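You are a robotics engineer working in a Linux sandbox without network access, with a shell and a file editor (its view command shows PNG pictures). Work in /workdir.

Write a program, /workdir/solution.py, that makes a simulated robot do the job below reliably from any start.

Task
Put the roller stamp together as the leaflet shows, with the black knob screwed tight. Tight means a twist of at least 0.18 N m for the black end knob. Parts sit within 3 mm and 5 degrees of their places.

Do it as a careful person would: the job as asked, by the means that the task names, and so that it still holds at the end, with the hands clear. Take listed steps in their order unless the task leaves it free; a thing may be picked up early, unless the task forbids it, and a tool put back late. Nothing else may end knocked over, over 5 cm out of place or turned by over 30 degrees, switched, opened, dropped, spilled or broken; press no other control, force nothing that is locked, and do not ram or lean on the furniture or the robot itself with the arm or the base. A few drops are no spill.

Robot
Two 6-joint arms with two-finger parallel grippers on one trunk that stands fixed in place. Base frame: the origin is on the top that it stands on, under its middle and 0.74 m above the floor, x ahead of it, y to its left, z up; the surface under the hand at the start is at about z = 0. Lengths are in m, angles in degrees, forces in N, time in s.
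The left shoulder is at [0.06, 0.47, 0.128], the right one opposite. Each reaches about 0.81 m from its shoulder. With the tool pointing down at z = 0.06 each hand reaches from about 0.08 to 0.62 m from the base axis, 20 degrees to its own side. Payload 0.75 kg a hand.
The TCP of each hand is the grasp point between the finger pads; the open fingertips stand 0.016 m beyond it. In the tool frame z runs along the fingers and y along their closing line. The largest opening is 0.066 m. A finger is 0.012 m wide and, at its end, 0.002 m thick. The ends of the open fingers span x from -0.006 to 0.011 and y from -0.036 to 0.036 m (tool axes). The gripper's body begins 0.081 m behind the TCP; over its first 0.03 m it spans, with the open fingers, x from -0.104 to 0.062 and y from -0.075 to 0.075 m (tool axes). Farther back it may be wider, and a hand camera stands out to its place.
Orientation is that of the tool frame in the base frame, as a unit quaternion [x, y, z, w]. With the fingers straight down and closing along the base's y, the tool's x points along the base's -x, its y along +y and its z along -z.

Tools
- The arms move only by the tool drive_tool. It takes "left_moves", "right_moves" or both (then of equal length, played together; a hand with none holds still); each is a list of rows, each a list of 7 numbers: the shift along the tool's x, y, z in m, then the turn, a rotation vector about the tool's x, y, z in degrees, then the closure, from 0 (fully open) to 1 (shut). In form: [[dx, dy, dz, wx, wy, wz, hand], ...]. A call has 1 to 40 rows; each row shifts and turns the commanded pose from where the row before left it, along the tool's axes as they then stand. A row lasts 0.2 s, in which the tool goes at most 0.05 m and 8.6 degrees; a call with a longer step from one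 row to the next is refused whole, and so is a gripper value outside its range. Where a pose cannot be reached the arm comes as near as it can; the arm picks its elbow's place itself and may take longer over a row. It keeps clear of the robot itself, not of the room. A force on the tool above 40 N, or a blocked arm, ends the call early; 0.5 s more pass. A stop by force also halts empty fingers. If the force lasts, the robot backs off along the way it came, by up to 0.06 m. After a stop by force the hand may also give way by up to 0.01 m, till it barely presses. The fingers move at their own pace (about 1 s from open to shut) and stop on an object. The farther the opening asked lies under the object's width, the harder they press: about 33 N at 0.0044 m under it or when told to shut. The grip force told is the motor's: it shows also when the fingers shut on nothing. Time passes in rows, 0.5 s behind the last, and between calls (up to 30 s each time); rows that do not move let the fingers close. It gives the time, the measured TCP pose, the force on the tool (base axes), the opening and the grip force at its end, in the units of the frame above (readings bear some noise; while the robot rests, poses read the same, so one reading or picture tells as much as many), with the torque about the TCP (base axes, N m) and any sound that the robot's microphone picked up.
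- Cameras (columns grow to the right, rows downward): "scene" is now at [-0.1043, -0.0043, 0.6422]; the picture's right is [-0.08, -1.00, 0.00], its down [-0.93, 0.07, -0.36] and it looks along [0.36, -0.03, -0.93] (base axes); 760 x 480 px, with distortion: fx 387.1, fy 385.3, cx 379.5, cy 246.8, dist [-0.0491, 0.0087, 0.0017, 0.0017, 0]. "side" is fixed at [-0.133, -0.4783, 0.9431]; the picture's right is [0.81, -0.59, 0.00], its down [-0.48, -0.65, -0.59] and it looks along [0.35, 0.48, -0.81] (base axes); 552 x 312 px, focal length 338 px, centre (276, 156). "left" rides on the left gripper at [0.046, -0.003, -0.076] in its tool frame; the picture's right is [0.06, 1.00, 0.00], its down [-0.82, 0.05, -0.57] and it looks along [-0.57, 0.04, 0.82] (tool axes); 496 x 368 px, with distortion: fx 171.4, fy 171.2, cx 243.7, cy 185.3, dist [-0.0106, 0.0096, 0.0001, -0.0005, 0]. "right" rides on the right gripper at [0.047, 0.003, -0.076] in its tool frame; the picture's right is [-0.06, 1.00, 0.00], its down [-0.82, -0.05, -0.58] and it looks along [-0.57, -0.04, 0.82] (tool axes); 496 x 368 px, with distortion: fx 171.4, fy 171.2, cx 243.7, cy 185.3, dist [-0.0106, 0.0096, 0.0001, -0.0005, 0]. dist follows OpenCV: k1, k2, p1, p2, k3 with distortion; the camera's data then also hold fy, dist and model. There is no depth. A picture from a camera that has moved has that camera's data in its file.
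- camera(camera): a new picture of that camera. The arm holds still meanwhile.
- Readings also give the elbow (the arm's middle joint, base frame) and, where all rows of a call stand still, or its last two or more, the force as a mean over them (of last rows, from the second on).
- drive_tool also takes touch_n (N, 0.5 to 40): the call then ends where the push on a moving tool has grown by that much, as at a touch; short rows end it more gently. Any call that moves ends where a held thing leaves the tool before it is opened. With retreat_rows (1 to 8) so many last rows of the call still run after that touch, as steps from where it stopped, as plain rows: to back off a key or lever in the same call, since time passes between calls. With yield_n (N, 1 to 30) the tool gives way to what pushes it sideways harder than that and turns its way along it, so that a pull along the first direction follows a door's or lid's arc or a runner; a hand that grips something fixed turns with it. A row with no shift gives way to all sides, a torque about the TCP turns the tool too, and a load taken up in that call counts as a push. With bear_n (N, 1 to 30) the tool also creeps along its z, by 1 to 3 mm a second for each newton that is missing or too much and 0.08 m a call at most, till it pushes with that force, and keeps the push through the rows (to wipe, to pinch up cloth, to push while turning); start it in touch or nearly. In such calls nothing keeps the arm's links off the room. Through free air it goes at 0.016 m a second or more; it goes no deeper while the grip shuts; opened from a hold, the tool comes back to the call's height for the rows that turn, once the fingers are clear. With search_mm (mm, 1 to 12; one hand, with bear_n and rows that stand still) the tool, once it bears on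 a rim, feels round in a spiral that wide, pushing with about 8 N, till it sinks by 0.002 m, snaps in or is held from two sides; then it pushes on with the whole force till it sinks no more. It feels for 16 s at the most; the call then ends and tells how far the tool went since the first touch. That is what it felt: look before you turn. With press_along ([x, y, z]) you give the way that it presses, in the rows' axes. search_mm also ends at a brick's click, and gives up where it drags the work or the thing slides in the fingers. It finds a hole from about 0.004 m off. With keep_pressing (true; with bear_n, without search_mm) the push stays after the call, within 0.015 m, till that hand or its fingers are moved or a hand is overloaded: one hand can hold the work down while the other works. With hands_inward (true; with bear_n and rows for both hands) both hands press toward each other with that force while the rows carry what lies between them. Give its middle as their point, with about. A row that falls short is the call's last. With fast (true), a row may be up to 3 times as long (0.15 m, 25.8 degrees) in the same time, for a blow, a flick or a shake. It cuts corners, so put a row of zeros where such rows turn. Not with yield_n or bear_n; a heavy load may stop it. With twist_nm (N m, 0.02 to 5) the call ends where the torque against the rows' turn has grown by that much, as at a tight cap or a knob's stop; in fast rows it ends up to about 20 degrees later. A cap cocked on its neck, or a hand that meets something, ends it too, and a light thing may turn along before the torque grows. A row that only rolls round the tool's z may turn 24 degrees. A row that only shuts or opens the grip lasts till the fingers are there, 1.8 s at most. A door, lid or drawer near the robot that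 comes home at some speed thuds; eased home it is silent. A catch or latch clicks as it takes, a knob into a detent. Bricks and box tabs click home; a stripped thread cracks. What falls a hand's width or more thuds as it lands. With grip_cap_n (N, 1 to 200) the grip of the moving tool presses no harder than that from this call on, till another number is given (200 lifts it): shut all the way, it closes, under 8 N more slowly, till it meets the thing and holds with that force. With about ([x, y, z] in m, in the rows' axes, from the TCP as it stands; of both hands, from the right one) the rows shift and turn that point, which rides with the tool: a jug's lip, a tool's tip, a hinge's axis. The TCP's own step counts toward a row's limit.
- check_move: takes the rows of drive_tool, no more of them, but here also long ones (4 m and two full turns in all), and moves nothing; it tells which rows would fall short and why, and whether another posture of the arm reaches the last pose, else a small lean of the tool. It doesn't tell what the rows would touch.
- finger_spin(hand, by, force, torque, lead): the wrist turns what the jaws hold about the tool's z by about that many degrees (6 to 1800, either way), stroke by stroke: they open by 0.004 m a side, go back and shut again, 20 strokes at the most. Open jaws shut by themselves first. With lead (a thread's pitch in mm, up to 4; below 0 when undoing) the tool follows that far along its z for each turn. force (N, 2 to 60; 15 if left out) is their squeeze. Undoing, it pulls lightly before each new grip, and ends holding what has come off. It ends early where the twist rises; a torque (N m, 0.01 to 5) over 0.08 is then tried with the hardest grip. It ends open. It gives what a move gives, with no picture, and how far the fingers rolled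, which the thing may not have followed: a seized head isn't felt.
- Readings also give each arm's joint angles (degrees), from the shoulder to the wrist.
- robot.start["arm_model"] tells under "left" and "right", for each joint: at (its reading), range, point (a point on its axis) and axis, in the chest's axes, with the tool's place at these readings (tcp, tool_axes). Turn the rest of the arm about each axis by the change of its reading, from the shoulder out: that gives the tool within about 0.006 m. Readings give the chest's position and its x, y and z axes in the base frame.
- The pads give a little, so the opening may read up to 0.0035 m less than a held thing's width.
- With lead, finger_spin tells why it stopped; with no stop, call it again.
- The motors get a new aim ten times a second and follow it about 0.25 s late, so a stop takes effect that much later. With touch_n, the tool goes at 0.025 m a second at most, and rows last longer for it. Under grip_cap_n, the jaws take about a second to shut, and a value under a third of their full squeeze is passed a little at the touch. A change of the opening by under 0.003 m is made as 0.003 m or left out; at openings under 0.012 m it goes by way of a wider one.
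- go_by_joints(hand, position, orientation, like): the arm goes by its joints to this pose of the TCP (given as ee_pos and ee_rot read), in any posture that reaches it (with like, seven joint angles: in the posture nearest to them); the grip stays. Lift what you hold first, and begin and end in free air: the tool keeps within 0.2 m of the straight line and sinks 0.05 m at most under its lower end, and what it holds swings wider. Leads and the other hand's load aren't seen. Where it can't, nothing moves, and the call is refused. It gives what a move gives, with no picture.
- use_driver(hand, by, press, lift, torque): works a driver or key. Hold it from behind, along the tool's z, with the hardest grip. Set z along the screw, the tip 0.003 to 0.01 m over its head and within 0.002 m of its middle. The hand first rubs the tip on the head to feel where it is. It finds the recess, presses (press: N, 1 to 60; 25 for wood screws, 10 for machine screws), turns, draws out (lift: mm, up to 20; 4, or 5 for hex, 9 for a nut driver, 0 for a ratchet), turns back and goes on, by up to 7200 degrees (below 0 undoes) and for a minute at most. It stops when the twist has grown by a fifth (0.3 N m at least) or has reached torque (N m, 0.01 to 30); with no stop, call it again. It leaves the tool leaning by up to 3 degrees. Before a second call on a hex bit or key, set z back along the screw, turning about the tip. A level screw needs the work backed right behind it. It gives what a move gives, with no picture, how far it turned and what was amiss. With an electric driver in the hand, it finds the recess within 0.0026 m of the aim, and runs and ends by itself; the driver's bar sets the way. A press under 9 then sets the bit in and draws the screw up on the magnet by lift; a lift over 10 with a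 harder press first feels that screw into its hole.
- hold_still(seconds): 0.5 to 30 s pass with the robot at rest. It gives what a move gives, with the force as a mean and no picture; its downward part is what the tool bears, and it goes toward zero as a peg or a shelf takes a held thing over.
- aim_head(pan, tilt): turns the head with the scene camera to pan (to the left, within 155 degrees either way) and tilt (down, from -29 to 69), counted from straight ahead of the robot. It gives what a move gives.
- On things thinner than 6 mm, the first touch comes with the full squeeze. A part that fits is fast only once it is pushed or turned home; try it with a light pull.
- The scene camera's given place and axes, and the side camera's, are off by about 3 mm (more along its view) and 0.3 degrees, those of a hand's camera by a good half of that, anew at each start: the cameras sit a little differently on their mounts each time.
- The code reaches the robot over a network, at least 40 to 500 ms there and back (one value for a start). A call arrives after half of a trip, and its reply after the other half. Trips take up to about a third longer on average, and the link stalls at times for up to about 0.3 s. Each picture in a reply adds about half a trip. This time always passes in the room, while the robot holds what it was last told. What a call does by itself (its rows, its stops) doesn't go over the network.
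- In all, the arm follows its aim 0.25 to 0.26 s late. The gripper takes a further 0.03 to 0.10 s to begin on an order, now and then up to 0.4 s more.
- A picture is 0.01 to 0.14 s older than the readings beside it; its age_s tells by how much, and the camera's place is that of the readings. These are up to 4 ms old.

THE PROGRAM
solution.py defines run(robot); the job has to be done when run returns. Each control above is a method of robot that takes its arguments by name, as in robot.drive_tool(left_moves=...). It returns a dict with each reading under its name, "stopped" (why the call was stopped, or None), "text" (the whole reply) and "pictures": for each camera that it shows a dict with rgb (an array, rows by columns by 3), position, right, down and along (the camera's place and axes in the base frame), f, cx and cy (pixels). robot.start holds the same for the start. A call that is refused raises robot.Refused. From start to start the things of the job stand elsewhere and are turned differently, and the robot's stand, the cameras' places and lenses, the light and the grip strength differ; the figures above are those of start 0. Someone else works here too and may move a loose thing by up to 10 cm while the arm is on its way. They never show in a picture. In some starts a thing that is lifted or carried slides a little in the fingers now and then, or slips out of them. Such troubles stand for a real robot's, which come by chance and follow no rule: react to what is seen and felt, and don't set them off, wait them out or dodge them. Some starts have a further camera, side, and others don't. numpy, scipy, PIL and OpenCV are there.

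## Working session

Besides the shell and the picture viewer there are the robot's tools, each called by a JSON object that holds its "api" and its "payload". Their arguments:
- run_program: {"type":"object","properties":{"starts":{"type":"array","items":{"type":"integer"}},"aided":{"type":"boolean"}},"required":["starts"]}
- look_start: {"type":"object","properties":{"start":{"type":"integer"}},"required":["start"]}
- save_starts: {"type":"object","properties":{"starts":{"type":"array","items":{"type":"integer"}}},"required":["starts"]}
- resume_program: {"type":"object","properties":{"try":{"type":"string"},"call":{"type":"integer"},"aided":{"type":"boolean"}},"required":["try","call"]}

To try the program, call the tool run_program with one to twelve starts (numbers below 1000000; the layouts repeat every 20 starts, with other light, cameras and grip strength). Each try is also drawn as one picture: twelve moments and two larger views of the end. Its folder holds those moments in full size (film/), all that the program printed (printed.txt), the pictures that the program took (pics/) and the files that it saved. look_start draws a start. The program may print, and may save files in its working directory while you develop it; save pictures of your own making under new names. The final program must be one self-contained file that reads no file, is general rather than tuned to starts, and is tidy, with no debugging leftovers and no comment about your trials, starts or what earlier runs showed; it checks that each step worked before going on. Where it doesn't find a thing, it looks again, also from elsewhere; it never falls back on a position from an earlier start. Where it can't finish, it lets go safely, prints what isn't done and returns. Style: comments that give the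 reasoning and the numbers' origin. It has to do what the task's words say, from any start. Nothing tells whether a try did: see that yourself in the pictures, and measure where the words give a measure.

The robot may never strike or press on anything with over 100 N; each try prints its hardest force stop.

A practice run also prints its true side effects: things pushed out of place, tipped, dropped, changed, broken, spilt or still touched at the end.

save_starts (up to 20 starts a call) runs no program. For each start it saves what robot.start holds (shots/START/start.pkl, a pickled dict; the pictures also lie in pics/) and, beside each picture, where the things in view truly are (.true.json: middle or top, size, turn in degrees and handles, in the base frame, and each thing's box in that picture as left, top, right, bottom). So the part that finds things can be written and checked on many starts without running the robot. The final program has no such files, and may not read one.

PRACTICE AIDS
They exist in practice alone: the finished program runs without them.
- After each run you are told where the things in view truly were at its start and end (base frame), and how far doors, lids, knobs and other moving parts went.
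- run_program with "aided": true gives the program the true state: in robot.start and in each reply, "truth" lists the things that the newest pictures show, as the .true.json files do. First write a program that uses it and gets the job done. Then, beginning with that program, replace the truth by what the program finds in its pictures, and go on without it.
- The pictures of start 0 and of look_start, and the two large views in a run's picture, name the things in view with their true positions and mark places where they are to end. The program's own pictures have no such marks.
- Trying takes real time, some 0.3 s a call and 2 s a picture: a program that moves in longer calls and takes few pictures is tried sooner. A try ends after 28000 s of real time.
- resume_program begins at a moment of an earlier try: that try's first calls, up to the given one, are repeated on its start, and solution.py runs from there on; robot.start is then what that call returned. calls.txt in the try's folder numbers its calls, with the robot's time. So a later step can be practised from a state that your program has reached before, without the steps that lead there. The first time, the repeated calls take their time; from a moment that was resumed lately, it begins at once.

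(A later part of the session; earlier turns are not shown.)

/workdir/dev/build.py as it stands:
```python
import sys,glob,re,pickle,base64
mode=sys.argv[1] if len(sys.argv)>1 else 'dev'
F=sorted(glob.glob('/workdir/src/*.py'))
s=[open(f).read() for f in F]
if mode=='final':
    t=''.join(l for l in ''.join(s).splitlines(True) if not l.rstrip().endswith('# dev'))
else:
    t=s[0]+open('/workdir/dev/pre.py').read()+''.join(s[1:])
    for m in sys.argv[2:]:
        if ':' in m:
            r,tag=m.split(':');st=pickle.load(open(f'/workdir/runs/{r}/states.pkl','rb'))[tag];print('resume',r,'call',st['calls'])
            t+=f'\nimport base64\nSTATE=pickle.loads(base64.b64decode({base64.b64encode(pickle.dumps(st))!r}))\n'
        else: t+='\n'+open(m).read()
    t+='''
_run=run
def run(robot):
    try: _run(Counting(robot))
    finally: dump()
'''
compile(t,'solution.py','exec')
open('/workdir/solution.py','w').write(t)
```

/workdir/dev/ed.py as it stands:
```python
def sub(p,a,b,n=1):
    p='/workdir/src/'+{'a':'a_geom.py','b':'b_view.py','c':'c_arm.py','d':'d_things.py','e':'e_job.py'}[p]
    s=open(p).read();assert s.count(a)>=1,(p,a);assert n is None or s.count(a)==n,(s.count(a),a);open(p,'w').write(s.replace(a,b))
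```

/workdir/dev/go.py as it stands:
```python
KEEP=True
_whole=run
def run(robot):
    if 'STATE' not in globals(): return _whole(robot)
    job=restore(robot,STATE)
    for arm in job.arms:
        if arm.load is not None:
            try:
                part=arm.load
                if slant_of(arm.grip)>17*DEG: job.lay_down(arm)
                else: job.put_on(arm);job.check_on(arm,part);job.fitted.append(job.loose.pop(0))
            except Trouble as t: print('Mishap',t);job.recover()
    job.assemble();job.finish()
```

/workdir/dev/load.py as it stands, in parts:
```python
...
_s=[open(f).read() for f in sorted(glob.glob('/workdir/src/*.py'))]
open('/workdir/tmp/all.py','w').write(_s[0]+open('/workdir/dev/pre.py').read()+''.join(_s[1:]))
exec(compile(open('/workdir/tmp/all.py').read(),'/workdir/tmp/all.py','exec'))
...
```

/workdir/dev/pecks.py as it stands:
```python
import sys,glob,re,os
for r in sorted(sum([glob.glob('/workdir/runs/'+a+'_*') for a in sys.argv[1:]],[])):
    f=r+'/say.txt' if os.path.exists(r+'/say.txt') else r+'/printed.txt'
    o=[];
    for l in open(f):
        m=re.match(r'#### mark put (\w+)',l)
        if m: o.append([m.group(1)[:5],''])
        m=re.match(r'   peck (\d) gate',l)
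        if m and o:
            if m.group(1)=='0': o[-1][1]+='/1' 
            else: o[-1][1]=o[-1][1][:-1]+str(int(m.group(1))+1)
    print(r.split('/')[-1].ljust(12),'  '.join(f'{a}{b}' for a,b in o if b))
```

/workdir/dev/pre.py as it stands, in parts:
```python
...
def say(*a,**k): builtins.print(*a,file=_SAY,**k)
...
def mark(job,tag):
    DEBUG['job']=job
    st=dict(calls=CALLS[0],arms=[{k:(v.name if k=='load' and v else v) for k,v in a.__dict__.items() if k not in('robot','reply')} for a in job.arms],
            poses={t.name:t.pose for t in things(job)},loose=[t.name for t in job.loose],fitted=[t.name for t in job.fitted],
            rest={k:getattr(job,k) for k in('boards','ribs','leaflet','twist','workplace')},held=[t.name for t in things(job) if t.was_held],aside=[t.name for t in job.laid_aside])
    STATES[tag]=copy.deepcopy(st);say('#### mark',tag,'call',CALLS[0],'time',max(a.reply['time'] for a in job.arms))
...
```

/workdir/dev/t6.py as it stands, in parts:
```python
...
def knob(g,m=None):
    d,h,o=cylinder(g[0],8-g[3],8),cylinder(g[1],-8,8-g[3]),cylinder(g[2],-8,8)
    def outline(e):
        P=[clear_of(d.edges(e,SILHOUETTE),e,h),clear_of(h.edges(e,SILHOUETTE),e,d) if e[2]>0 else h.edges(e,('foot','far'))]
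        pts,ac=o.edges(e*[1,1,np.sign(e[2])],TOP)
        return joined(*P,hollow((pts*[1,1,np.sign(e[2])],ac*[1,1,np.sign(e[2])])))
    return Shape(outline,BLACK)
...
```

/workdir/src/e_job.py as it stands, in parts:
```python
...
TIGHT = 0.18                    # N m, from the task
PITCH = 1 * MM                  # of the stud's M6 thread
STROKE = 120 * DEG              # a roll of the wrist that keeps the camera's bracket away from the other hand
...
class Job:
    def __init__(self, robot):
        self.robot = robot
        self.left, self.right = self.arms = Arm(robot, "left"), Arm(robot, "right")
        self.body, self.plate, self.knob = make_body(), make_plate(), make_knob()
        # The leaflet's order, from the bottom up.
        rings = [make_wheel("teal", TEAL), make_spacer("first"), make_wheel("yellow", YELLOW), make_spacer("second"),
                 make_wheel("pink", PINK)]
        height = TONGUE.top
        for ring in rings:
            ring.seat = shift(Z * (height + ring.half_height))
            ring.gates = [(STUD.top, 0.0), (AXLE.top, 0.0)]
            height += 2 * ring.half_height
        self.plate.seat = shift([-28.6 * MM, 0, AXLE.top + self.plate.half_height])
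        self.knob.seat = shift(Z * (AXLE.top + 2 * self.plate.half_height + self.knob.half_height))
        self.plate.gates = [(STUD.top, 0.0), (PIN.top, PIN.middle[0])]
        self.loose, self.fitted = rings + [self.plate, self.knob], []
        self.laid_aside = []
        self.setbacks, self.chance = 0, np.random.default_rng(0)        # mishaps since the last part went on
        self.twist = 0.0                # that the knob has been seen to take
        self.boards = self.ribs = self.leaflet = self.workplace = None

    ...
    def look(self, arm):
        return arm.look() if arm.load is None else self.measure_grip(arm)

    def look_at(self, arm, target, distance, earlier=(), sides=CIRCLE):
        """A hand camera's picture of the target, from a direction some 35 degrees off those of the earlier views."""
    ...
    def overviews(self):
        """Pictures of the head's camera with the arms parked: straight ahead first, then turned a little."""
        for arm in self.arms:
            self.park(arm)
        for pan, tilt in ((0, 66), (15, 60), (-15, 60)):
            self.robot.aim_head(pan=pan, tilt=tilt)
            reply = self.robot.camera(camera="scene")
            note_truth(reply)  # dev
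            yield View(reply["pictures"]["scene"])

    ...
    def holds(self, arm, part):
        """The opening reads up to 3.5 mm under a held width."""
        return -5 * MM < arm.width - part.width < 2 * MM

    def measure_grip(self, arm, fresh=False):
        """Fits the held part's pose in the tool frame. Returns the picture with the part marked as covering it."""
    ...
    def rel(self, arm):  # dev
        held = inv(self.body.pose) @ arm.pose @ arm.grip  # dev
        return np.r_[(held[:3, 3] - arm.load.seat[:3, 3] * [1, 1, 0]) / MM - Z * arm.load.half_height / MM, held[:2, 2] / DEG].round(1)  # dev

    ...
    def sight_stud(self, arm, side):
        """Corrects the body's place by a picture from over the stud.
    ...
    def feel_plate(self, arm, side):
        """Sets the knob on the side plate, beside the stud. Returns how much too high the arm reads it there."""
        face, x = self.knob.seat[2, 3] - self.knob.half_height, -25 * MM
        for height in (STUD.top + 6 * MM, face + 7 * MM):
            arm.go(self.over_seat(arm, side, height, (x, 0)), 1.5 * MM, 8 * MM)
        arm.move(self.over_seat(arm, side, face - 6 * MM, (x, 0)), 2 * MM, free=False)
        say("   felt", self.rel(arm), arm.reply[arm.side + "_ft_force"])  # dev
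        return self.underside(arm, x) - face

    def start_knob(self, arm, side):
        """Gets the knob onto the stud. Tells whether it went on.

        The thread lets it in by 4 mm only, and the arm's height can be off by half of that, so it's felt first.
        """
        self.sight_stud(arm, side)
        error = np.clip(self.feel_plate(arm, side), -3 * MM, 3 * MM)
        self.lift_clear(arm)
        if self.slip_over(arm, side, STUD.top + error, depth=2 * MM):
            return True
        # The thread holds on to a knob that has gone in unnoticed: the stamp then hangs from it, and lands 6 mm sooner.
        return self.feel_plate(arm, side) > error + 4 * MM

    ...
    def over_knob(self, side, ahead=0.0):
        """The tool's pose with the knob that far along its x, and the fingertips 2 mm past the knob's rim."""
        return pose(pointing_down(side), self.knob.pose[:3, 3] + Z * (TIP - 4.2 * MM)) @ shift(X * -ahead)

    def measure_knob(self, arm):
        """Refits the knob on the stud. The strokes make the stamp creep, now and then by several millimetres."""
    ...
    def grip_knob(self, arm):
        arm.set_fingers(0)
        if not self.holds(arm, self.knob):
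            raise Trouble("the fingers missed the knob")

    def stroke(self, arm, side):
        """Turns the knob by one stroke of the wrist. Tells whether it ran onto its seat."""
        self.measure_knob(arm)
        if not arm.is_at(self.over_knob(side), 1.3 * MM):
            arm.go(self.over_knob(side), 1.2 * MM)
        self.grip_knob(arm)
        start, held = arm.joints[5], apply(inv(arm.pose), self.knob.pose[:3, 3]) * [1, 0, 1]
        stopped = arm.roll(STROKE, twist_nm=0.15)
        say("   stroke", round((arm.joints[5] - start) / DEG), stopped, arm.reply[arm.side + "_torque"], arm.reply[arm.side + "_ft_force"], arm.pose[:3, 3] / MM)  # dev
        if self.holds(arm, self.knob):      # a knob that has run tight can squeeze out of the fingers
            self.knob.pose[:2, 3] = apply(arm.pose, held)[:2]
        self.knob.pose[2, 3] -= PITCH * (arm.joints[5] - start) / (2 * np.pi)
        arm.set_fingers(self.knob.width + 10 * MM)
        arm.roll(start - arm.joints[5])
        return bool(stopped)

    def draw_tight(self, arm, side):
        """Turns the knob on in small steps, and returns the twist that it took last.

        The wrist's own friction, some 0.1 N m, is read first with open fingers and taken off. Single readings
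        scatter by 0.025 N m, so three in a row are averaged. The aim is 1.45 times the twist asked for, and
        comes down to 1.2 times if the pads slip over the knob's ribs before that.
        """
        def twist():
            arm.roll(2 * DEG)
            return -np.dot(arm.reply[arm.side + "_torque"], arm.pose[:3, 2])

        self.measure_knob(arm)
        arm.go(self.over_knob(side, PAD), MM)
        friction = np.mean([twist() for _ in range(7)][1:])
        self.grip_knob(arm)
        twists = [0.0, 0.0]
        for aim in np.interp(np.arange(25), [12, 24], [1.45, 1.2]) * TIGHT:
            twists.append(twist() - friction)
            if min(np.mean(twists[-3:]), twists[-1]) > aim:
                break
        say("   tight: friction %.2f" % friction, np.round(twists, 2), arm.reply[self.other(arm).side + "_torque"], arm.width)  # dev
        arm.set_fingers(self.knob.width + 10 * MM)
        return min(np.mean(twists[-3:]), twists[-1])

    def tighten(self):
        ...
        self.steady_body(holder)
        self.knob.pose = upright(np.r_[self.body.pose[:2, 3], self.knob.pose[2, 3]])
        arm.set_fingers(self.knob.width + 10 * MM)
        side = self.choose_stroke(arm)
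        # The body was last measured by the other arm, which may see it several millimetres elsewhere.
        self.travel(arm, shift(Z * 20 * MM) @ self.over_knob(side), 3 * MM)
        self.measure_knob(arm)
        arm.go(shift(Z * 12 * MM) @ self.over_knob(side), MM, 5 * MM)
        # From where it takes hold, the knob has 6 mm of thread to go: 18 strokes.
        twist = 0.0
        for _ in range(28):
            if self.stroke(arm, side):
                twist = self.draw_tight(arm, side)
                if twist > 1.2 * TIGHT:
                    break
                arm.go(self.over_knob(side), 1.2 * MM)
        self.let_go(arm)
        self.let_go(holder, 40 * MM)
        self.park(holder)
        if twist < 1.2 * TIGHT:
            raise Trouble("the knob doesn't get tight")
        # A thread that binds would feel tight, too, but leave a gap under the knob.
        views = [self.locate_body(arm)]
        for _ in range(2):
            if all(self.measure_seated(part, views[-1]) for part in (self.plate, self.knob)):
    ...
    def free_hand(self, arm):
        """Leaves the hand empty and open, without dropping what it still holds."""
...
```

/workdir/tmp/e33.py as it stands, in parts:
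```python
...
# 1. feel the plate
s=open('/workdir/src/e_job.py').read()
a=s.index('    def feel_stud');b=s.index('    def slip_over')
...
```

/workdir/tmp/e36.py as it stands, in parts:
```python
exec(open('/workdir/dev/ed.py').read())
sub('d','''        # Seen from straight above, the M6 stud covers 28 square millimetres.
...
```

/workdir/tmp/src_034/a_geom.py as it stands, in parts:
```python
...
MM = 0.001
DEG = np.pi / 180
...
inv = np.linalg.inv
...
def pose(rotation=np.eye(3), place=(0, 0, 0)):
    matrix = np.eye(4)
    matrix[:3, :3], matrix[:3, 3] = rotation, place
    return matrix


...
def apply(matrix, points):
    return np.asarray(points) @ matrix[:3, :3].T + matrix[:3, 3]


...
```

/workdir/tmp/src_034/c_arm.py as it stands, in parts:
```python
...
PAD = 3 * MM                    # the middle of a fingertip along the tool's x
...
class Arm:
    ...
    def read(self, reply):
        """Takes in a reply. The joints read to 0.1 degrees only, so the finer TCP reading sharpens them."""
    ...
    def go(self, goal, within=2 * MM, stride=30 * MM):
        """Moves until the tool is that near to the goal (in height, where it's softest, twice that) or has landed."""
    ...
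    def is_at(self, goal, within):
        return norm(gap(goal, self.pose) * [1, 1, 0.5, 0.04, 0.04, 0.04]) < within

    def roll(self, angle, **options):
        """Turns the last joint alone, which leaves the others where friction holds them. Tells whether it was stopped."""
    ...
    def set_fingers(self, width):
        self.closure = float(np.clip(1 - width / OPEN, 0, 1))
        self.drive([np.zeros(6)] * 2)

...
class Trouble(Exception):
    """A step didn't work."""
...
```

```bash
cd /workdir; python dev/pecks.py 034; grep -h "stud moved" runs/034_*/say.txt; echo; grep -B16 -A14 "Mishap" runs/034_start50/say.txt | cut -c1-210; echo =====; grep -B10 -A8 "Mishap" runs/034_start53/say.txt | cut -c1-210; grep SOUND runs/03[34]_*/printed.txt
```

```text
034_start23  teal/1/1  first/1/1  yello/1/1  secon/1/1  pink/1/1  side/1/1  knob/1
034_start27  teal/1/1  first/1/1  yello/1/1  secon/1/1  pink/1/1  side/3/1  knob/3
034_start31  teal/1/1  first/1/1  yello/1/1  secon/1/1  pink/1/1  side/1/1  knob/1
034_start36  teal/1/1  first/1/1  yello/1/2  secon/1/1  pink/1/3  side/2/1  knob/1
034_start41  teal/1/1  first/1/1  yello/1/2  secon/1/2  pink/1/2  side/1/1  knob/2
034_start42  teal/1/2  first/1/1  yello/1/1  secon/1/1  pink/1/4  side/1/1  knob/1
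034_start48  teal/1/2  first/1/1  yello/1/1  secon/1/1  pink/1/1  side/2/1  knob/1
034_start50  teal/1/1  first/1/1  yello/1/1  secon/1/4  pink/1/1  side/1/1  knob/1  knob/1
034_start52  teal/1/1  first/1/1  yello/1/1  secon/1/1  pink/1/1  side/1/1  knob/1
034_start53  teal/1/2  first/1/1  yello/1/5  secon/1/1  pink/1/3  side/1/1  knob/1
034_start55  teal/1/1  first/1/1  yello/1/1  secon/1/1  pink/1/1  side/1/1  knob/1
   stud area 34   stud area 34   stud moved [-0.06 -1.17  0.  ]
   stud area 37   stud area 37   stud moved [1.69 0.69 0.  ]
   stud area 37   stud area 37   stud moved [-0.26 -0.72  0.  ]
   stud area 45   stud area 43   stud moved [ 0.55 -1.22  0.  ]
   stud area 36   stud area 36   stud moved [-0.45 -0.02  0.  ]
   stud area 38   stud area 38   stud moved [0.29 0.15 0.  ]
   stud area 35   stud area 35   stud moved [-1.24  0.62  0.  ]
   stud area 34   stud area 34   stud moved [-1.32  0.35  0.  ]
   stud area 36   stud area 36   stud moved [-1.07  0.21  0.  ]
   stud area 35   stud area 35   stud moved [ 0.61 -0.87  0.  ]
   stud area 37   stud area 37   stud moved [-0.82  0.75  0.  ]
   stud area 37   stud area 37   stud moved [0.35 0.22 0.  ]

  [122] held  score 0.43 n 86 at [ 3.15 -0.04 11.68] tilt 178.9 | moved [ 0.15 -0.04 -0.02 -0.67  0.86  0.05]
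#### mark put knob 14 call 398 time 519.5
  [123] held  score 0.46 n 86 at [ 3.06 -0.09 12.08] tilt 177.8 | moved [-0.09 -0.05  0.41  0.54  1.37 -0.02]
  [124] body body score 0.40 n 61 at [213.67 -32.9    0.1 ] tilt 0.0 | err [7.22 0.64 0.1 ] true tilt 0 yaw err 1.1 | moved [ 0.28  0.59 -0.2  -0.02  0.01 -0.07] | [1.13 0.38 0.9  0.19 0.2  0.71]
  [125] body body score 0.40 n 61 at [213.68 -32.89   0.1 ] tilt 0.0 | err [7.22 0.65 0.1 ] true tilt 0 yaw err 1.1 | moved [ 0.    0.02  0.    0.   -0.   -0.  ] | [1.04 0.38 0.89 0.19 0.2  0.65]
  [126] held  score 0.50 n 86 at [ 2.73 -0.02 12.44] tilt 178.9 | moved [-0.33  0.08  0.35  0.09 -1.16  0.  ]
   stud area 34   stud area 34   stud moved [-1.32  0.35  0.  ]
   felt [-27.    0.5  65.3   0.6  -0.1] [1.6, 3.5, 14.6]
  [127] held  score 0.45 n 86 at [ 3.7   0.04 14.87] tilt 179.4 | moved [ 0.96  0.05  2.44 -0.09 -0.49 -0.02]
   peck 0 gate 75.0 aside [-0.  0.] from [-0.4  0.2 77.9 -0.2  0.1] to [ 0.   0.4 72.8  0.2 -0.3] [2.8, 3.9, 11.2]
  [128] held  score 0.48 n 86 at [ 3.18  0.07 15.72] tilt 179.2 | moved [-0.52  0.03  0.84 -0.11  0.22 -0.03]
   seen [ 0.9  0.8 72.2  0.3 -0.4] 72.18249297792997
  [129] body body score 0.11 n 15 at [212.48 -32.55   0.  ] tilt 0.0 | err [6.02 0.99 0.  ] true tilt 0 yaw err 1.0 | moved [ 0.12 -0.01 -0.09  0.   -0.01 -0.09] | [0.97 1.99 1.   0.2  0.2  0.86]
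  [130] body body score 0.55 n 70 at [213.   -32.02   0.05] tilt 0.0 | err [6.54 1.52 0.05] true tilt 0 yaw err 0.5 | moved [ 0.64  0.51 -0.05  0.   -0.01 -0.6 ] | [1.74 0.41 0.92 0.2  0.19 1.  ]
  [131] body body score 0.56 n 68 at [213.06 -32.02   0.05] tilt 0.0 | err [6.6  1.53 0.05] true tilt 0 yaw err 0.5 | moved [ 0.06  0.01  0.01 -0.   -0.    0.04] | [1.44 0.4  0.9  0.2  0.19 0.83]
  [132] seated knob score 0.00 n 86 at [213.06 -32.05  70.14] tilt 0.0 | err [-21.94  70.95  59.14] true tilt 44 | moved [ 0.02 -0.03  0.09  0.    0.   -0.  ]
Mishap: the knob isn't in its place.
   find body 1.01 (array([214.23, -33.17]), np.float64(-96.0))
   find knob [(0.76, [239.0, -100.0]), (0.42, [98.0, -367.0])]
#### mark step 15 call 426 time 556.0
   find knob []
  [133] first knob score 0.10 n 97 at [218.17 -35.66  84.3 ] tilt 94.4 | err [-16.83  67.34  73.3 ] true tilt 44
   find body 1.01 (array([214.23, -33.17]), np.float64(-96.0))
   find knob [(0.76, [239.0, -100.0]), (0.42, [98.0, -367.0])]
   find knob [(0.76, [239.0, -100.0]), (0.42, [98.0, -367.0])]
   find knob [(0.96, [242.0, -101.0])]
  [134] first knob score 0.74 n 86 at [ 241.11 -101.61   11.23] tilt 45.7 | err [6.11 1.39 0.23] true tilt 44
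  [135] second knob score 0.69 n 178 at [ 240.59 -101.71   11.54] tilt 44.9 | err [5.59 1.29 0.54] true tilt 44
   grip: cost 1.77 tilt 15 open 0.0388 in hand 30
   grip: cost 1.77 tilt 15 open 0.0388 in hand 30
  [136] approach knob score 0.64 n 272 at [ 240.55 -101.77   11.97] tilt 44.7 | err [5.55 1.23 0.97] true tilt 44 | moved [-0.04 -0.06  0.44  0.51 -1.14 -1.16] | 0.58
=====
  [111] first side plate score 0.64 n 138 at [ 291.65 -237.22   18.63] tilt 12.2 | err [ 1.65  2.78 -0.37] true tilt 12 yaw err 0.2
  [112] second side plate score 0.61 n 310 at [ 291.07 -236.9    18.89] tilt 12.0 | err [ 1.07  3.1  -0.11] true tilt 12 yaw err 0.3
   grip: cost 0.91 tilt 12 open 0.044800000000000006 in hand 0
   grip: cost 0.91 tilt 12 open 0.044800000000000006 in hand 0
  [113] approach side plate score 0.60 n 485 at [ 291.1  -236.95   18.71] tilt 12.1 | err [ 1.1   3.05 -0.29] true tilt 12 yaw err 0.3 | moved [ 0.04 -0.05 -0.18 -0.1  -0.24 -0.04] | 0.58
  [114] approach side plate score 0.56 n 522 at [ 291.12 -237.02   19.04] tilt 12.5 | err [1.12 2.98 0.04] true tilt 12 yaw err 0.3 | moved [ 0.02 -0.07  0.33 -0.39 -0.31 -0.  ] | 0.51
  [115] approach side plate score 0.52 n 525 at [ 291.33 -236.97   19.38] tilt 12.8 | err [1.33 3.03 0.38] true tilt 12 yaw err 0.3 | moved [ 0.21  0.05  0.34 -0.23 -0.39 -0.04] | 0.48
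   closed: width 31.1 force 24.0
  [116] held  score 0.40 n 195 at [ 3.11 -0.08 14.54] tilt 178.1 | moved [ 0.11 -0.08  0.24  0.12 -1.89 -0.38]
#### mark put side plate 12 call 408 time 580.2
Mishap: the right hand was stopped: stopped in row 33 (right hand): the held thing left the tool; the commanded pose is now the measured one.
   find body 1.17 (array([215.73, -28.67]), np.float64(-96.0))
   find side plate [(0.97, [275.0, -88.0])]
   find knob [(0.81, [248.0, -335.0]), (0.5, [18.0, -368.0])]
#### mark step 13 call 417 time 598.9
   find side plate [(0.91, [284.0, -94.0])]
  [117] first side plate score 0.59 n 185 at [286.42 -92.28   2.45] tilt 1.4 | err [ 0.42  1.72 -0.55] true tilt 180 yaw err 0.8
  [118] second side plate score 0.58 n 298 at [286.61 -91.48   2.73] tilt 0.8 | err [ 0.61  2.52 -0.27] true tilt 180 yaw err 0.8
   grip: cost 1.40 tilt 1 open 0.044800000000000006 in hand 0
--
   stroke 119 None [0.27, -0.25, 0.16] [-2.1, -3.5, -0.4] [212.02 -34.51  83.92]
  [168] knob knob score 0.56 n 86 at [211.83 -35.41  71.99] tilt 0.2 | err [-1.17  0.59  0.99] true tilt 2 | moved [-0.18 -0.75 -0.08  0.14  0.08 -0.  ]
   stroke 120 None [0.09, 0.01, 0.12] [0.2, -0.6, 0.2] [211.93 -34.64  85.37]
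  [169] knob knob score 0.57 n 86 at [211.96 -35.12  72.03] tilt 0.1 | err [-1.04  0.88  0.03] true tilt 2 | moved [ 0.01 -0.92  0.37  0.07 -0.05 -0.  ]
   stroke 119 None [-0.04, -0.03, 0.18] [0.7, 3.6, 5.0] [211.92 -34.42  84.64]
  [170] knob knob score 0.54 n 86 at [211.49 -35.41  71.58] tilt 0.0 | err [-1.51  0.59  0.58] true tilt 2 | moved [-0.41 -1.19 -0.12  0.02 -0.01 -0.01]
   stroke 119 None [0.04, 0.02, 0.14] [2.7, 1.9, 0.4] [212.21 -33.89  85.17]
  [171] knob knob score 0.56 n 86 at [212.08 -34.32  71.14] tilt 0.1 | err [-0.92  0.68  0.14] true tilt 2 | moved [-0.19 -0.77 -0.1   0.01  0.06 -0.01]
   stroke 120 stopped in row 11 (right hand): the held thing left the tool; the commanded pose is now the measured one [-0.04, -0.01, -0.02] [1.9, 3.2, 0.8] [205.93 -23.52  85.29]
  [172] knob knob score 0.25 n 26 at [218.23 -38.47  70.89] tilt 0.1 | err [-6.77 -0.47 -0.11] true tilt 4 | moved [ 6.16 -4.15  0.08  0.05  0.03  0.  ]
Mishap: the fingers missed the knob.
   find body 0.98 (array([258.54, -17.06]), np.float64(-72.00000000000001))
  [173] body body score 0.52 n 69 at [259.63 -20.23   0.12] tilt 0.0 | err [ 0.11 -0.53  0.12] true tilt 0 yaw err 1.7 | moved [ 1.87 -4.81  0.12  0.01 -0.01  0.97] | [1.89 0.95 0.91 0.2  0.19 1.17]
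  [174] body body score 0.51 n 72 at [259.45 -20.31   0.1 ] tilt 0.0 | err [-0.07 -0.61  0.1 ] true tilt 0 yaw err 1.6 | moved [-0.18 -0.08 -0.02 -0.   -0.   -0.11] | [1.29 0.71 0.89 0.2  0.19 0.81]
  [175] seated knob score 0.61 n 40 at [257.34 -21.29  70.41] tilt 0.8 | err [-2.66 -0.29  0.41] true tilt 0 | moved [-2.09 -0.97  0.31  0.44 -0.69 -0.06]
#### mark step 18 call 660 time 982.9
  [176] body body score 0.51 n 72 at [258.79 -20.71   0.12] tilt 0.0 | err [-0.73 -1.01  0.12] true tilt 0 yaw err 1.1 | moved [-0.66 -0.4   0.02 -0.    0.03 -0.53] | [1.64 0.86 0.92 0.2  0.19 1.03]
  [177] body body score 0.51 n 72 at [258.66 -20.78   0.13] tilt 0.0 | err [-0.86 -1.08  0.13] true tilt 0 yaw err 1.0 | moved [-0.13 -0.07  0.01  0.   -0.   -0.09] | [1.33 0.72 0.9  0.2  0.19 0.83]
   grip: cost 0.10 tilt 0 open 0.0494 in hand 0
```

```bash
cd /workdir && for r in runs/03[34]_*; do [ -f $r/say.txt ] && { echo "$r $(grep -c '   stroke' $r/say.txt)"; grep -E "stroke.*stopped|tight:" $r/say.txt | sed -e 's/(right hand): //; s/; the commanded pose is now the measured one//; s/the torque grew by the amount asked/TQ/' | cut -c1-200; }; done
```

```text
runs/033_start20 19
   stroke 30 stopped in row 3 TQ [-0.2, 0.11, -0.39] [1.2, 4.1, 3.4] [208.2  -23.7   83.04]
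   tight: friction 0.09 [0.   0.   0.24 0.17 0.15 0.12 0.16 0.06 0.17 0.24 0.31 0.33] [0.05, 0.05, -0.2] 0.0238
runs/033_start21 19
   stroke 31 stopped in row 3 TQ [-0.07, -0.02, -0.39] [0.9, 2.9, 0.7] [211.87 -32.12  83.63]
   tight: friction 0.09 [0.   0.   0.25 0.2  0.18 0.18 0.15 0.12 0.1  0.09 0.21 0.24 0.31 0.32] [-0.15, 0.04, -0.28] 0.0238
runs/033_start24 19
   stroke 31 stopped in row 3 TQ [0.08, -0.01, -0.41] [1.1, 0.8, -0.1] [210.22 -31.03  86.53]
   tight: friction 0.11 [0.   0.   0.19 0.16 0.13 0.15 0.17 0.14 0.2  0.3  0.34] [-0.01, 0.06, -0.14] 0.0238
runs/033_start25 19
   stroke 44 stopped in row 4 TQ [-0.12, 0.11, -0.32] [1.0, 3.9, 0.8] [204.19 -24.74  85.06]
   tight: friction 0.08 [0.   0.   0.24 0.24 0.22 0.22 0.29 0.31] [-0.01, 0.03, -0.15] 0.0243
runs/033_start26 19
   stroke 31 stopped in row 3 TQ [-0.27, 0.02, -0.29] [0.7, 4.6, 2.4] [214.52 -33.18  84.08]
   tight: friction 0.10 [0.   0.   0.17 0.25 0.28 0.22 0.28 0.32] [-0.08, 0.04, -0.21] 0.0241
runs/033_start29 19
   stroke 39 stopped in row 4 TQ [0.03, -0.05, -0.17] [0.5, 1.4, 0.8] [203.15  -8.97  83.25]
   tight: friction 0.10 [0.   0.   0.22 0.18 0.15 0.17 0.07 0.22 0.27 0.33] [0.01, 0.03, -0.2] 0.0238
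runs/033_start31 20
   stroke 83 stopped in row 7 the held thing left the tool [-0.11, 0.03, -0.11] [-0.1, 3.1, 0.0] [203.35 -26.09  85.42]
   stroke 9 stopped in row 3 TQ [-0.07, 0.08, -0.38] [-0.7, 1.6, 0.3] [212.37 -32.62  82.77]
   tight: friction 0.10 [0.   0.   0.34 0.33 0.38] [-0.03, 0.1, -0.19] 0.0242
runs/033_start34 19
   stroke 32 stopped in row 3 TQ [0.16, -0.01, -0.27] [0.9, 2.0, 1.6] [198.9  -33.09  81.66]
   tight: friction 0.06 [0.   0.   0.26 0.21 0.24 0.25 0.14 0.17 0.19 0.19 0.14 0.08 0.14 0.3  0.32 0.36] [-0.01, 0.11, -0.21] 0.0239
runs/033_start37 19
   stroke 23 stopped in row 3 TQ [-0.3, -0.01, -0.26] [0.7, 4.3, 2.9] [208.98 -47.14  84.  ]
   tight: friction 0.09 [0.   0.   0.14 0.13 0.06 0.16 0.17 0.17 0.24 0.29 0.29] [0.05, 0.09, -0.12] 0.0239
runs/033_start38 19
   stroke 43 stopped in row 4 TQ [-0.18, 0.08, -0.25] [0.1, 5.1, 0.5] [200.44 -27.44  83.71]
   tight: friction 0.11 [0.   0.   0.14 0.15 0.16 0.2  0.29 0.31] [0.01, 0.02, -0.26] 0.0246
runs/033_start39 19
   stroke 31 stopped in row 3 TQ [0.02, 0.05, -0.38] [0.3, 2.2, 0.5] [209.98 -21.43  82.44]
   tight: friction 0.08 [0.   0.   0.25 0.22 0.2  0.13 0.18 0.14 0.16 0.19 0.28 0.3  0.39] [-0.05, 0.09, -0.11] 0.0239
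runs/034_start23 19
   stroke 33 stopped in row 4 TQ [-0.27, 0.08, -0.33] [1.1, 5.4, 2.0] [204.95 -36.6   82.13]
   tight: friction 0.10 [0.   0.   0.24 0.24 0.28 0.16 0.28 0.36] [-0.03, 0.0, -0.11] 0.024
runs/034_start27 19
   stroke 30 stopped in row 3 TQ [-0.13, 0.04, -0.24] [0.9, 4.6, 1.7] [210.61 -31.26  81.56]
   tight: friction 0.09 [0.   0.   0.12 0.09 0.15 0.24 0.33 0.28] [-0.06, 0.12, -0.27] 0.0239
runs/034_start31 19
   stroke 29 stopped in row 3 TQ [-0.15, 0.06, -0.31] [1.7, 4.7, 2.7] [206.77 -35.21  82.5 ]
   tight: friction 0.10 [0.   0.   0.01 0.12 0.04 0.12 0.11 0.18 0.18 0.21 0.27 0.27 0.29] [0.02, 0.03, -0.11] 0.024
runs/034_start36 19
   stroke 28 stopped in row 3 TQ [-0.04, 0.04, -0.26] [1.3, 3.5, 2.2] [203.68 -27.66  83.79]
   tight: friction 0.08 [0.   0.   0.1  0.09 0.13 0.19 0.24 0.29 0.29] [0.06, 0.05, -0.1] 0.0242
runs/034_start41 19
   stroke 57 stopped in row 6 TQ [-0.07, -0.04, -0.32] [0.0, 3.9, -0.4] [201.9  -33.94  81.52]
   tight: friction 0.12 [0.   0.   0.06 0.03 0.06 0.08 0.13 0.26 0.29 0.29] [0.02, 0.03, -0.27] 0.024
runs/034_start42 19
   stroke 29 stopped in row 3 TQ [-0.18, 0.0, -0.23] [0.6, 2.9, 2.4] [214.15 -19.4   82.24]
   tight: friction 0.09 [0.   0.   0.15 0.22 0.2  0.24 0.23 0.29 0.33] [-0.01, 0.05, -0.19] 0.0241
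runs/034_start48 19
   stroke 34 stopped in row 4 TQ [0.07, -0.1, -0.17] [1.0, 2.4, 1.3] [202.39 -33.36  83.3 ]
   tight: friction 0.10 [ 0.    0.   -0.02  0.1   0.18  0.21  0.26  0.28  0.32] [-0.04, 0.01, -0.14] 0.0238
runs/034_start50 19
   stroke 32 stopped in row 3 TQ [-0.39, 0.06, -0.33] [1.9, 5.3, 3.1] [206.32 -33.91  82.91]
   tight: friction 0.09 [0.   0.   0.22 0.25 0.22 0.23 0.25 0.2  0.18 0.14 0.11 0.05 0.08 0.19 0.28 0.28 0.32] [-0.06, 0.09, -0.21] 0.0239
runs/034_start52 19
   stroke 28 stopped in row 3 TQ [-0.2, 0.06, -0.32] [1.0, 3.3, 1.9] [209.06 -27.81  82.83]
   tight: friction 0.08 [0.   0.   0.25 0.22 0.31 0.34] [-0.11, 0.07, -0.16] 0.0238
runs/034_start53 20
   stroke 120 stopped in row 11 the held thing left the tool [-0.04, -0.01, -0.02] [1.9, 3.2, 0.8] [205.93 -23.52  85.29]
   stroke 36 stopped in row 4 TQ [-0.05, -0.03, -0.24] [0.5, 2.7, 0.3] [208.64 -26.78  82.07]
   tight: friction 0.11 [0.   0.   0.14 0.18 0.2  0.09 0.1  0.12 0.03 0.02 0.1  0.18 0.26 0.28 0.27] [-0.06, 0.07, -0.11] 0.0239
runs/034_start55 19
   stroke 30 stopped in row 3 TQ [-0.01, -0.07, -0.36] [0.5, 2.7, 1.4] [190.93 -12.2   85.27]
   tight: friction 0.13 [0.   0.   0.2  0.17 0.15 0.15 0.09 0.11 0.09 0.12 0.17 0.28 0.28 0.27] [-0.05, 0.05, -0.26] 0.0239
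```

```bash
cd /workdir && cat > tmp/e37.py <<'EOF'
exec(open('/workdir/dev/ed.py').read())
sub('e','''        say("   felt", self.rel(arm), arm.reply[arm.side + "_ft_force"])  # dev
''','''        self.measure_grip(arm)
        say("   felt", self.rel(arm), arm.reply[arm.side + "_ft_force"])  # dev
''')
sub('e','''        self.twist = 0.0                # that the knob has been seen to take
''','''        self.screwed = 0.0              # how far the knob has gone down the thread
        self.twist = 0.0                # that the knob has been seen to take
''')
sub('e','''        self.sight_stud(arm, side)
''','''        self.screwed = 0.0
        self.sight_stud(arm, side)
''')
s=open('/workdir/src/e_job.py').read()
a=s.index('    def stroke(self');b=s.index('    def draw_tight')
s=s[:a]+'''    def stroke(self, arm, side):
        """Turns the knob by one stroke of the wrist. Tells whether it ran onto its seat.

        A long stroke needs the knob on the wrist's axis, which is near the pads' edge, where a twist can
        squeeze it out. So the end of the thread's 6 mm is done in short strokes, in the middle of the pads.
        """
        angle, ahead = (STROKE, 0.0) if self.screwed < 5.5 * MM else (STROKE / 3, PAD)
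        self.measure_knob(arm)
        if not arm.is_at(self.over_knob(side, ahead), 1.3 * MM):
            arm.go(self.over_knob(side, ahead), 1.2 * MM)
        self.grip_knob(arm)
        start, held = arm.joints[5], apply(inv(arm.pose), self.knob.pose[:3, 3]) * [1, 0, 1]
        stopped = arm.roll(angle, twist_nm=0.15)
        say("   stroke", round((arm.joints[5] - start) / DEG), stopped, arm.reply[arm.side + "_torque"], arm.reply[arm.side + "_ft_force"], arm.pose[:3, 3] / MM, "x %.1f" % (held[0] / MM))  # dev
        if not self.holds(arm, self.knob):
            raise Trouble("the knob has slipped out of the fingers")
        advance = PITCH * (arm.joints[5] - start) / (2 * np.pi)
        self.screwed += advance
        self.knob.pose[:3, 3] = *apply(arm.pose, held)[:2], self.knob.pose[2, 3] - advance
        arm.set_fingers(self.knob.width + 10 * MM)
        arm.roll(start - arm.joints[5])
        return bool(stopped)

'''+s[b:]
open('/workdir/src/e_job.py','w').write(s)
sub('e','''        # From where it takes hold, the knob has 6 mm of thread to go: 18 strokes.
        twist = 0.0
        for _ in range(28):
''','''        # The thread takes some 21 strokes.
        twist = 0.0
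        for _ in range(36):
''')
sub('e','''                if twist > 1.2 * TIGHT:
                    break
                arm.go(self.over_knob(side), 1.2 * MM)
''','''                if twist > 1.2 * TIGHT:
                    break
''')
sub('e','''        for arm in self.arms:
            self.free_hand(arm)
''','''        for arm in (self.right, self.left):     # the left hand may be steadying the body against the right one
            self.free_hand(arm)
''')
sub('e','''            for arm in self.arms:
                try:
                    action(arm)
''','''            for arm in (self.right, self.left):
                try:
                    action(arm)
''')
s=open('/workdir/dev/pre.py').read()
s=s.replace("'twist','workplace')","'twist','workplace','screwed')")
open('/workdir/dev/pre.py','w').write(s)
EOF
python tmp/e37.py; sed -n '/def draw_tight/,/the order of things/p' src/e_job.py
```

```text
    def draw_tight(self, arm, side):
        """Turns the knob on in small steps, and returns the twist that it took last.

        The wrist's own friction, some 0.1 N m, is read first with open fingers and taken off. Single readings
        scatter by 0.025 N m, so three in a row are averaged. The aim is 1.45 times the twist asked for, and
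        comes down to 1.2 times if the pads slip over the knob's ribs before that.
        """
        def twist():
            arm.roll(2 * DEG)
            return -np.dot(arm.reply[arm.side + "_torque"], arm.pose[:3, 2])

        self.measure_knob(arm)
        arm.go(self.over_knob(side, PAD), MM)
        friction = np.mean([twist() for _ in range(7)][1:])
        self.grip_knob(arm)
        twists = [0.0, 0.0]
        for aim in np.interp(np.arange(25), [12, 24], [1.45, 1.2]) * TIGHT:
            twists.append(twist() - friction)
            if min(np.mean(twists[-3:]), twists[-1]) > aim:
                break
        say("   tight: friction %.2f" % friction, np.round(twists, 2), arm.reply[self.other(arm).side + "_torque"], arm.width)  # dev
        arm.set_fingers(self.knob.width + 10 * MM)
        return min(np.mean(twists[-3:]), twists[-1])

    def tighten(self):
        arm, holder = self.right, self.left
        self.steady_body(holder)
        self.knob.pose = upright(np.r_[self.body.pose[:2, 3], self.knob.pose[2, 3]])
        arm.set_fingers(self.knob.width + 10 * MM)
        side = self.choose_stroke(arm)
        # The body was last measured by the other arm, which may see it several millimetres elsewhere.
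        self.travel(arm, shift(Z * 20 * MM) @ self.over_knob(side), 3 * MM)
        self.measure_knob(arm)
        arm.go(shift(Z * 12 * MM) @ self.over_knob(side), MM, 5 * MM)
        # The thread takes some 21 strokes.
        twist = 0.0
        for _ in range(36):
            if self.stroke(arm, side):
                twist = self.draw_tight(arm, side)
                if twist > 1.2 * TIGHT:
                    break
        self.let_go(arm)
        self.let_go(holder, 40 * MM)
        self.park(holder)
        if twist < 1.2 * TIGHT:
            raise Trouble("the knob doesn't get tight")
        # A thread that binds would feel tight, too, but leave a gap under the knob.
        views = [self.locate_body(arm)]
        for _ in range(2):
            if all(self.measure_seated(part, views[-1]) for part in (self.plate, self.knob)):
                if gap(self.plate.pose, self.knob.pose)[2] < gap(self.plate.seat, self.knob.seat)[2] + 3.5 * MM:
                    self.twist = twist
                    return
            views.append(self.look_at(arm, self.knob.pose[:3, 3], 0.12, views))
        raise Trouble("the knob isn't seen to bear on the side plate")

    # ------------------------------------------------------------ the order of things
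```

```bash
cd /workdir && python dev/build.py dev dev/go.py && cp -r src tmp/src_035 && rm -f runs/03[12]_*/log.pkl runs/02*/log.pkl.bak; du -sh runs
```

```text
7.6G	runs
```

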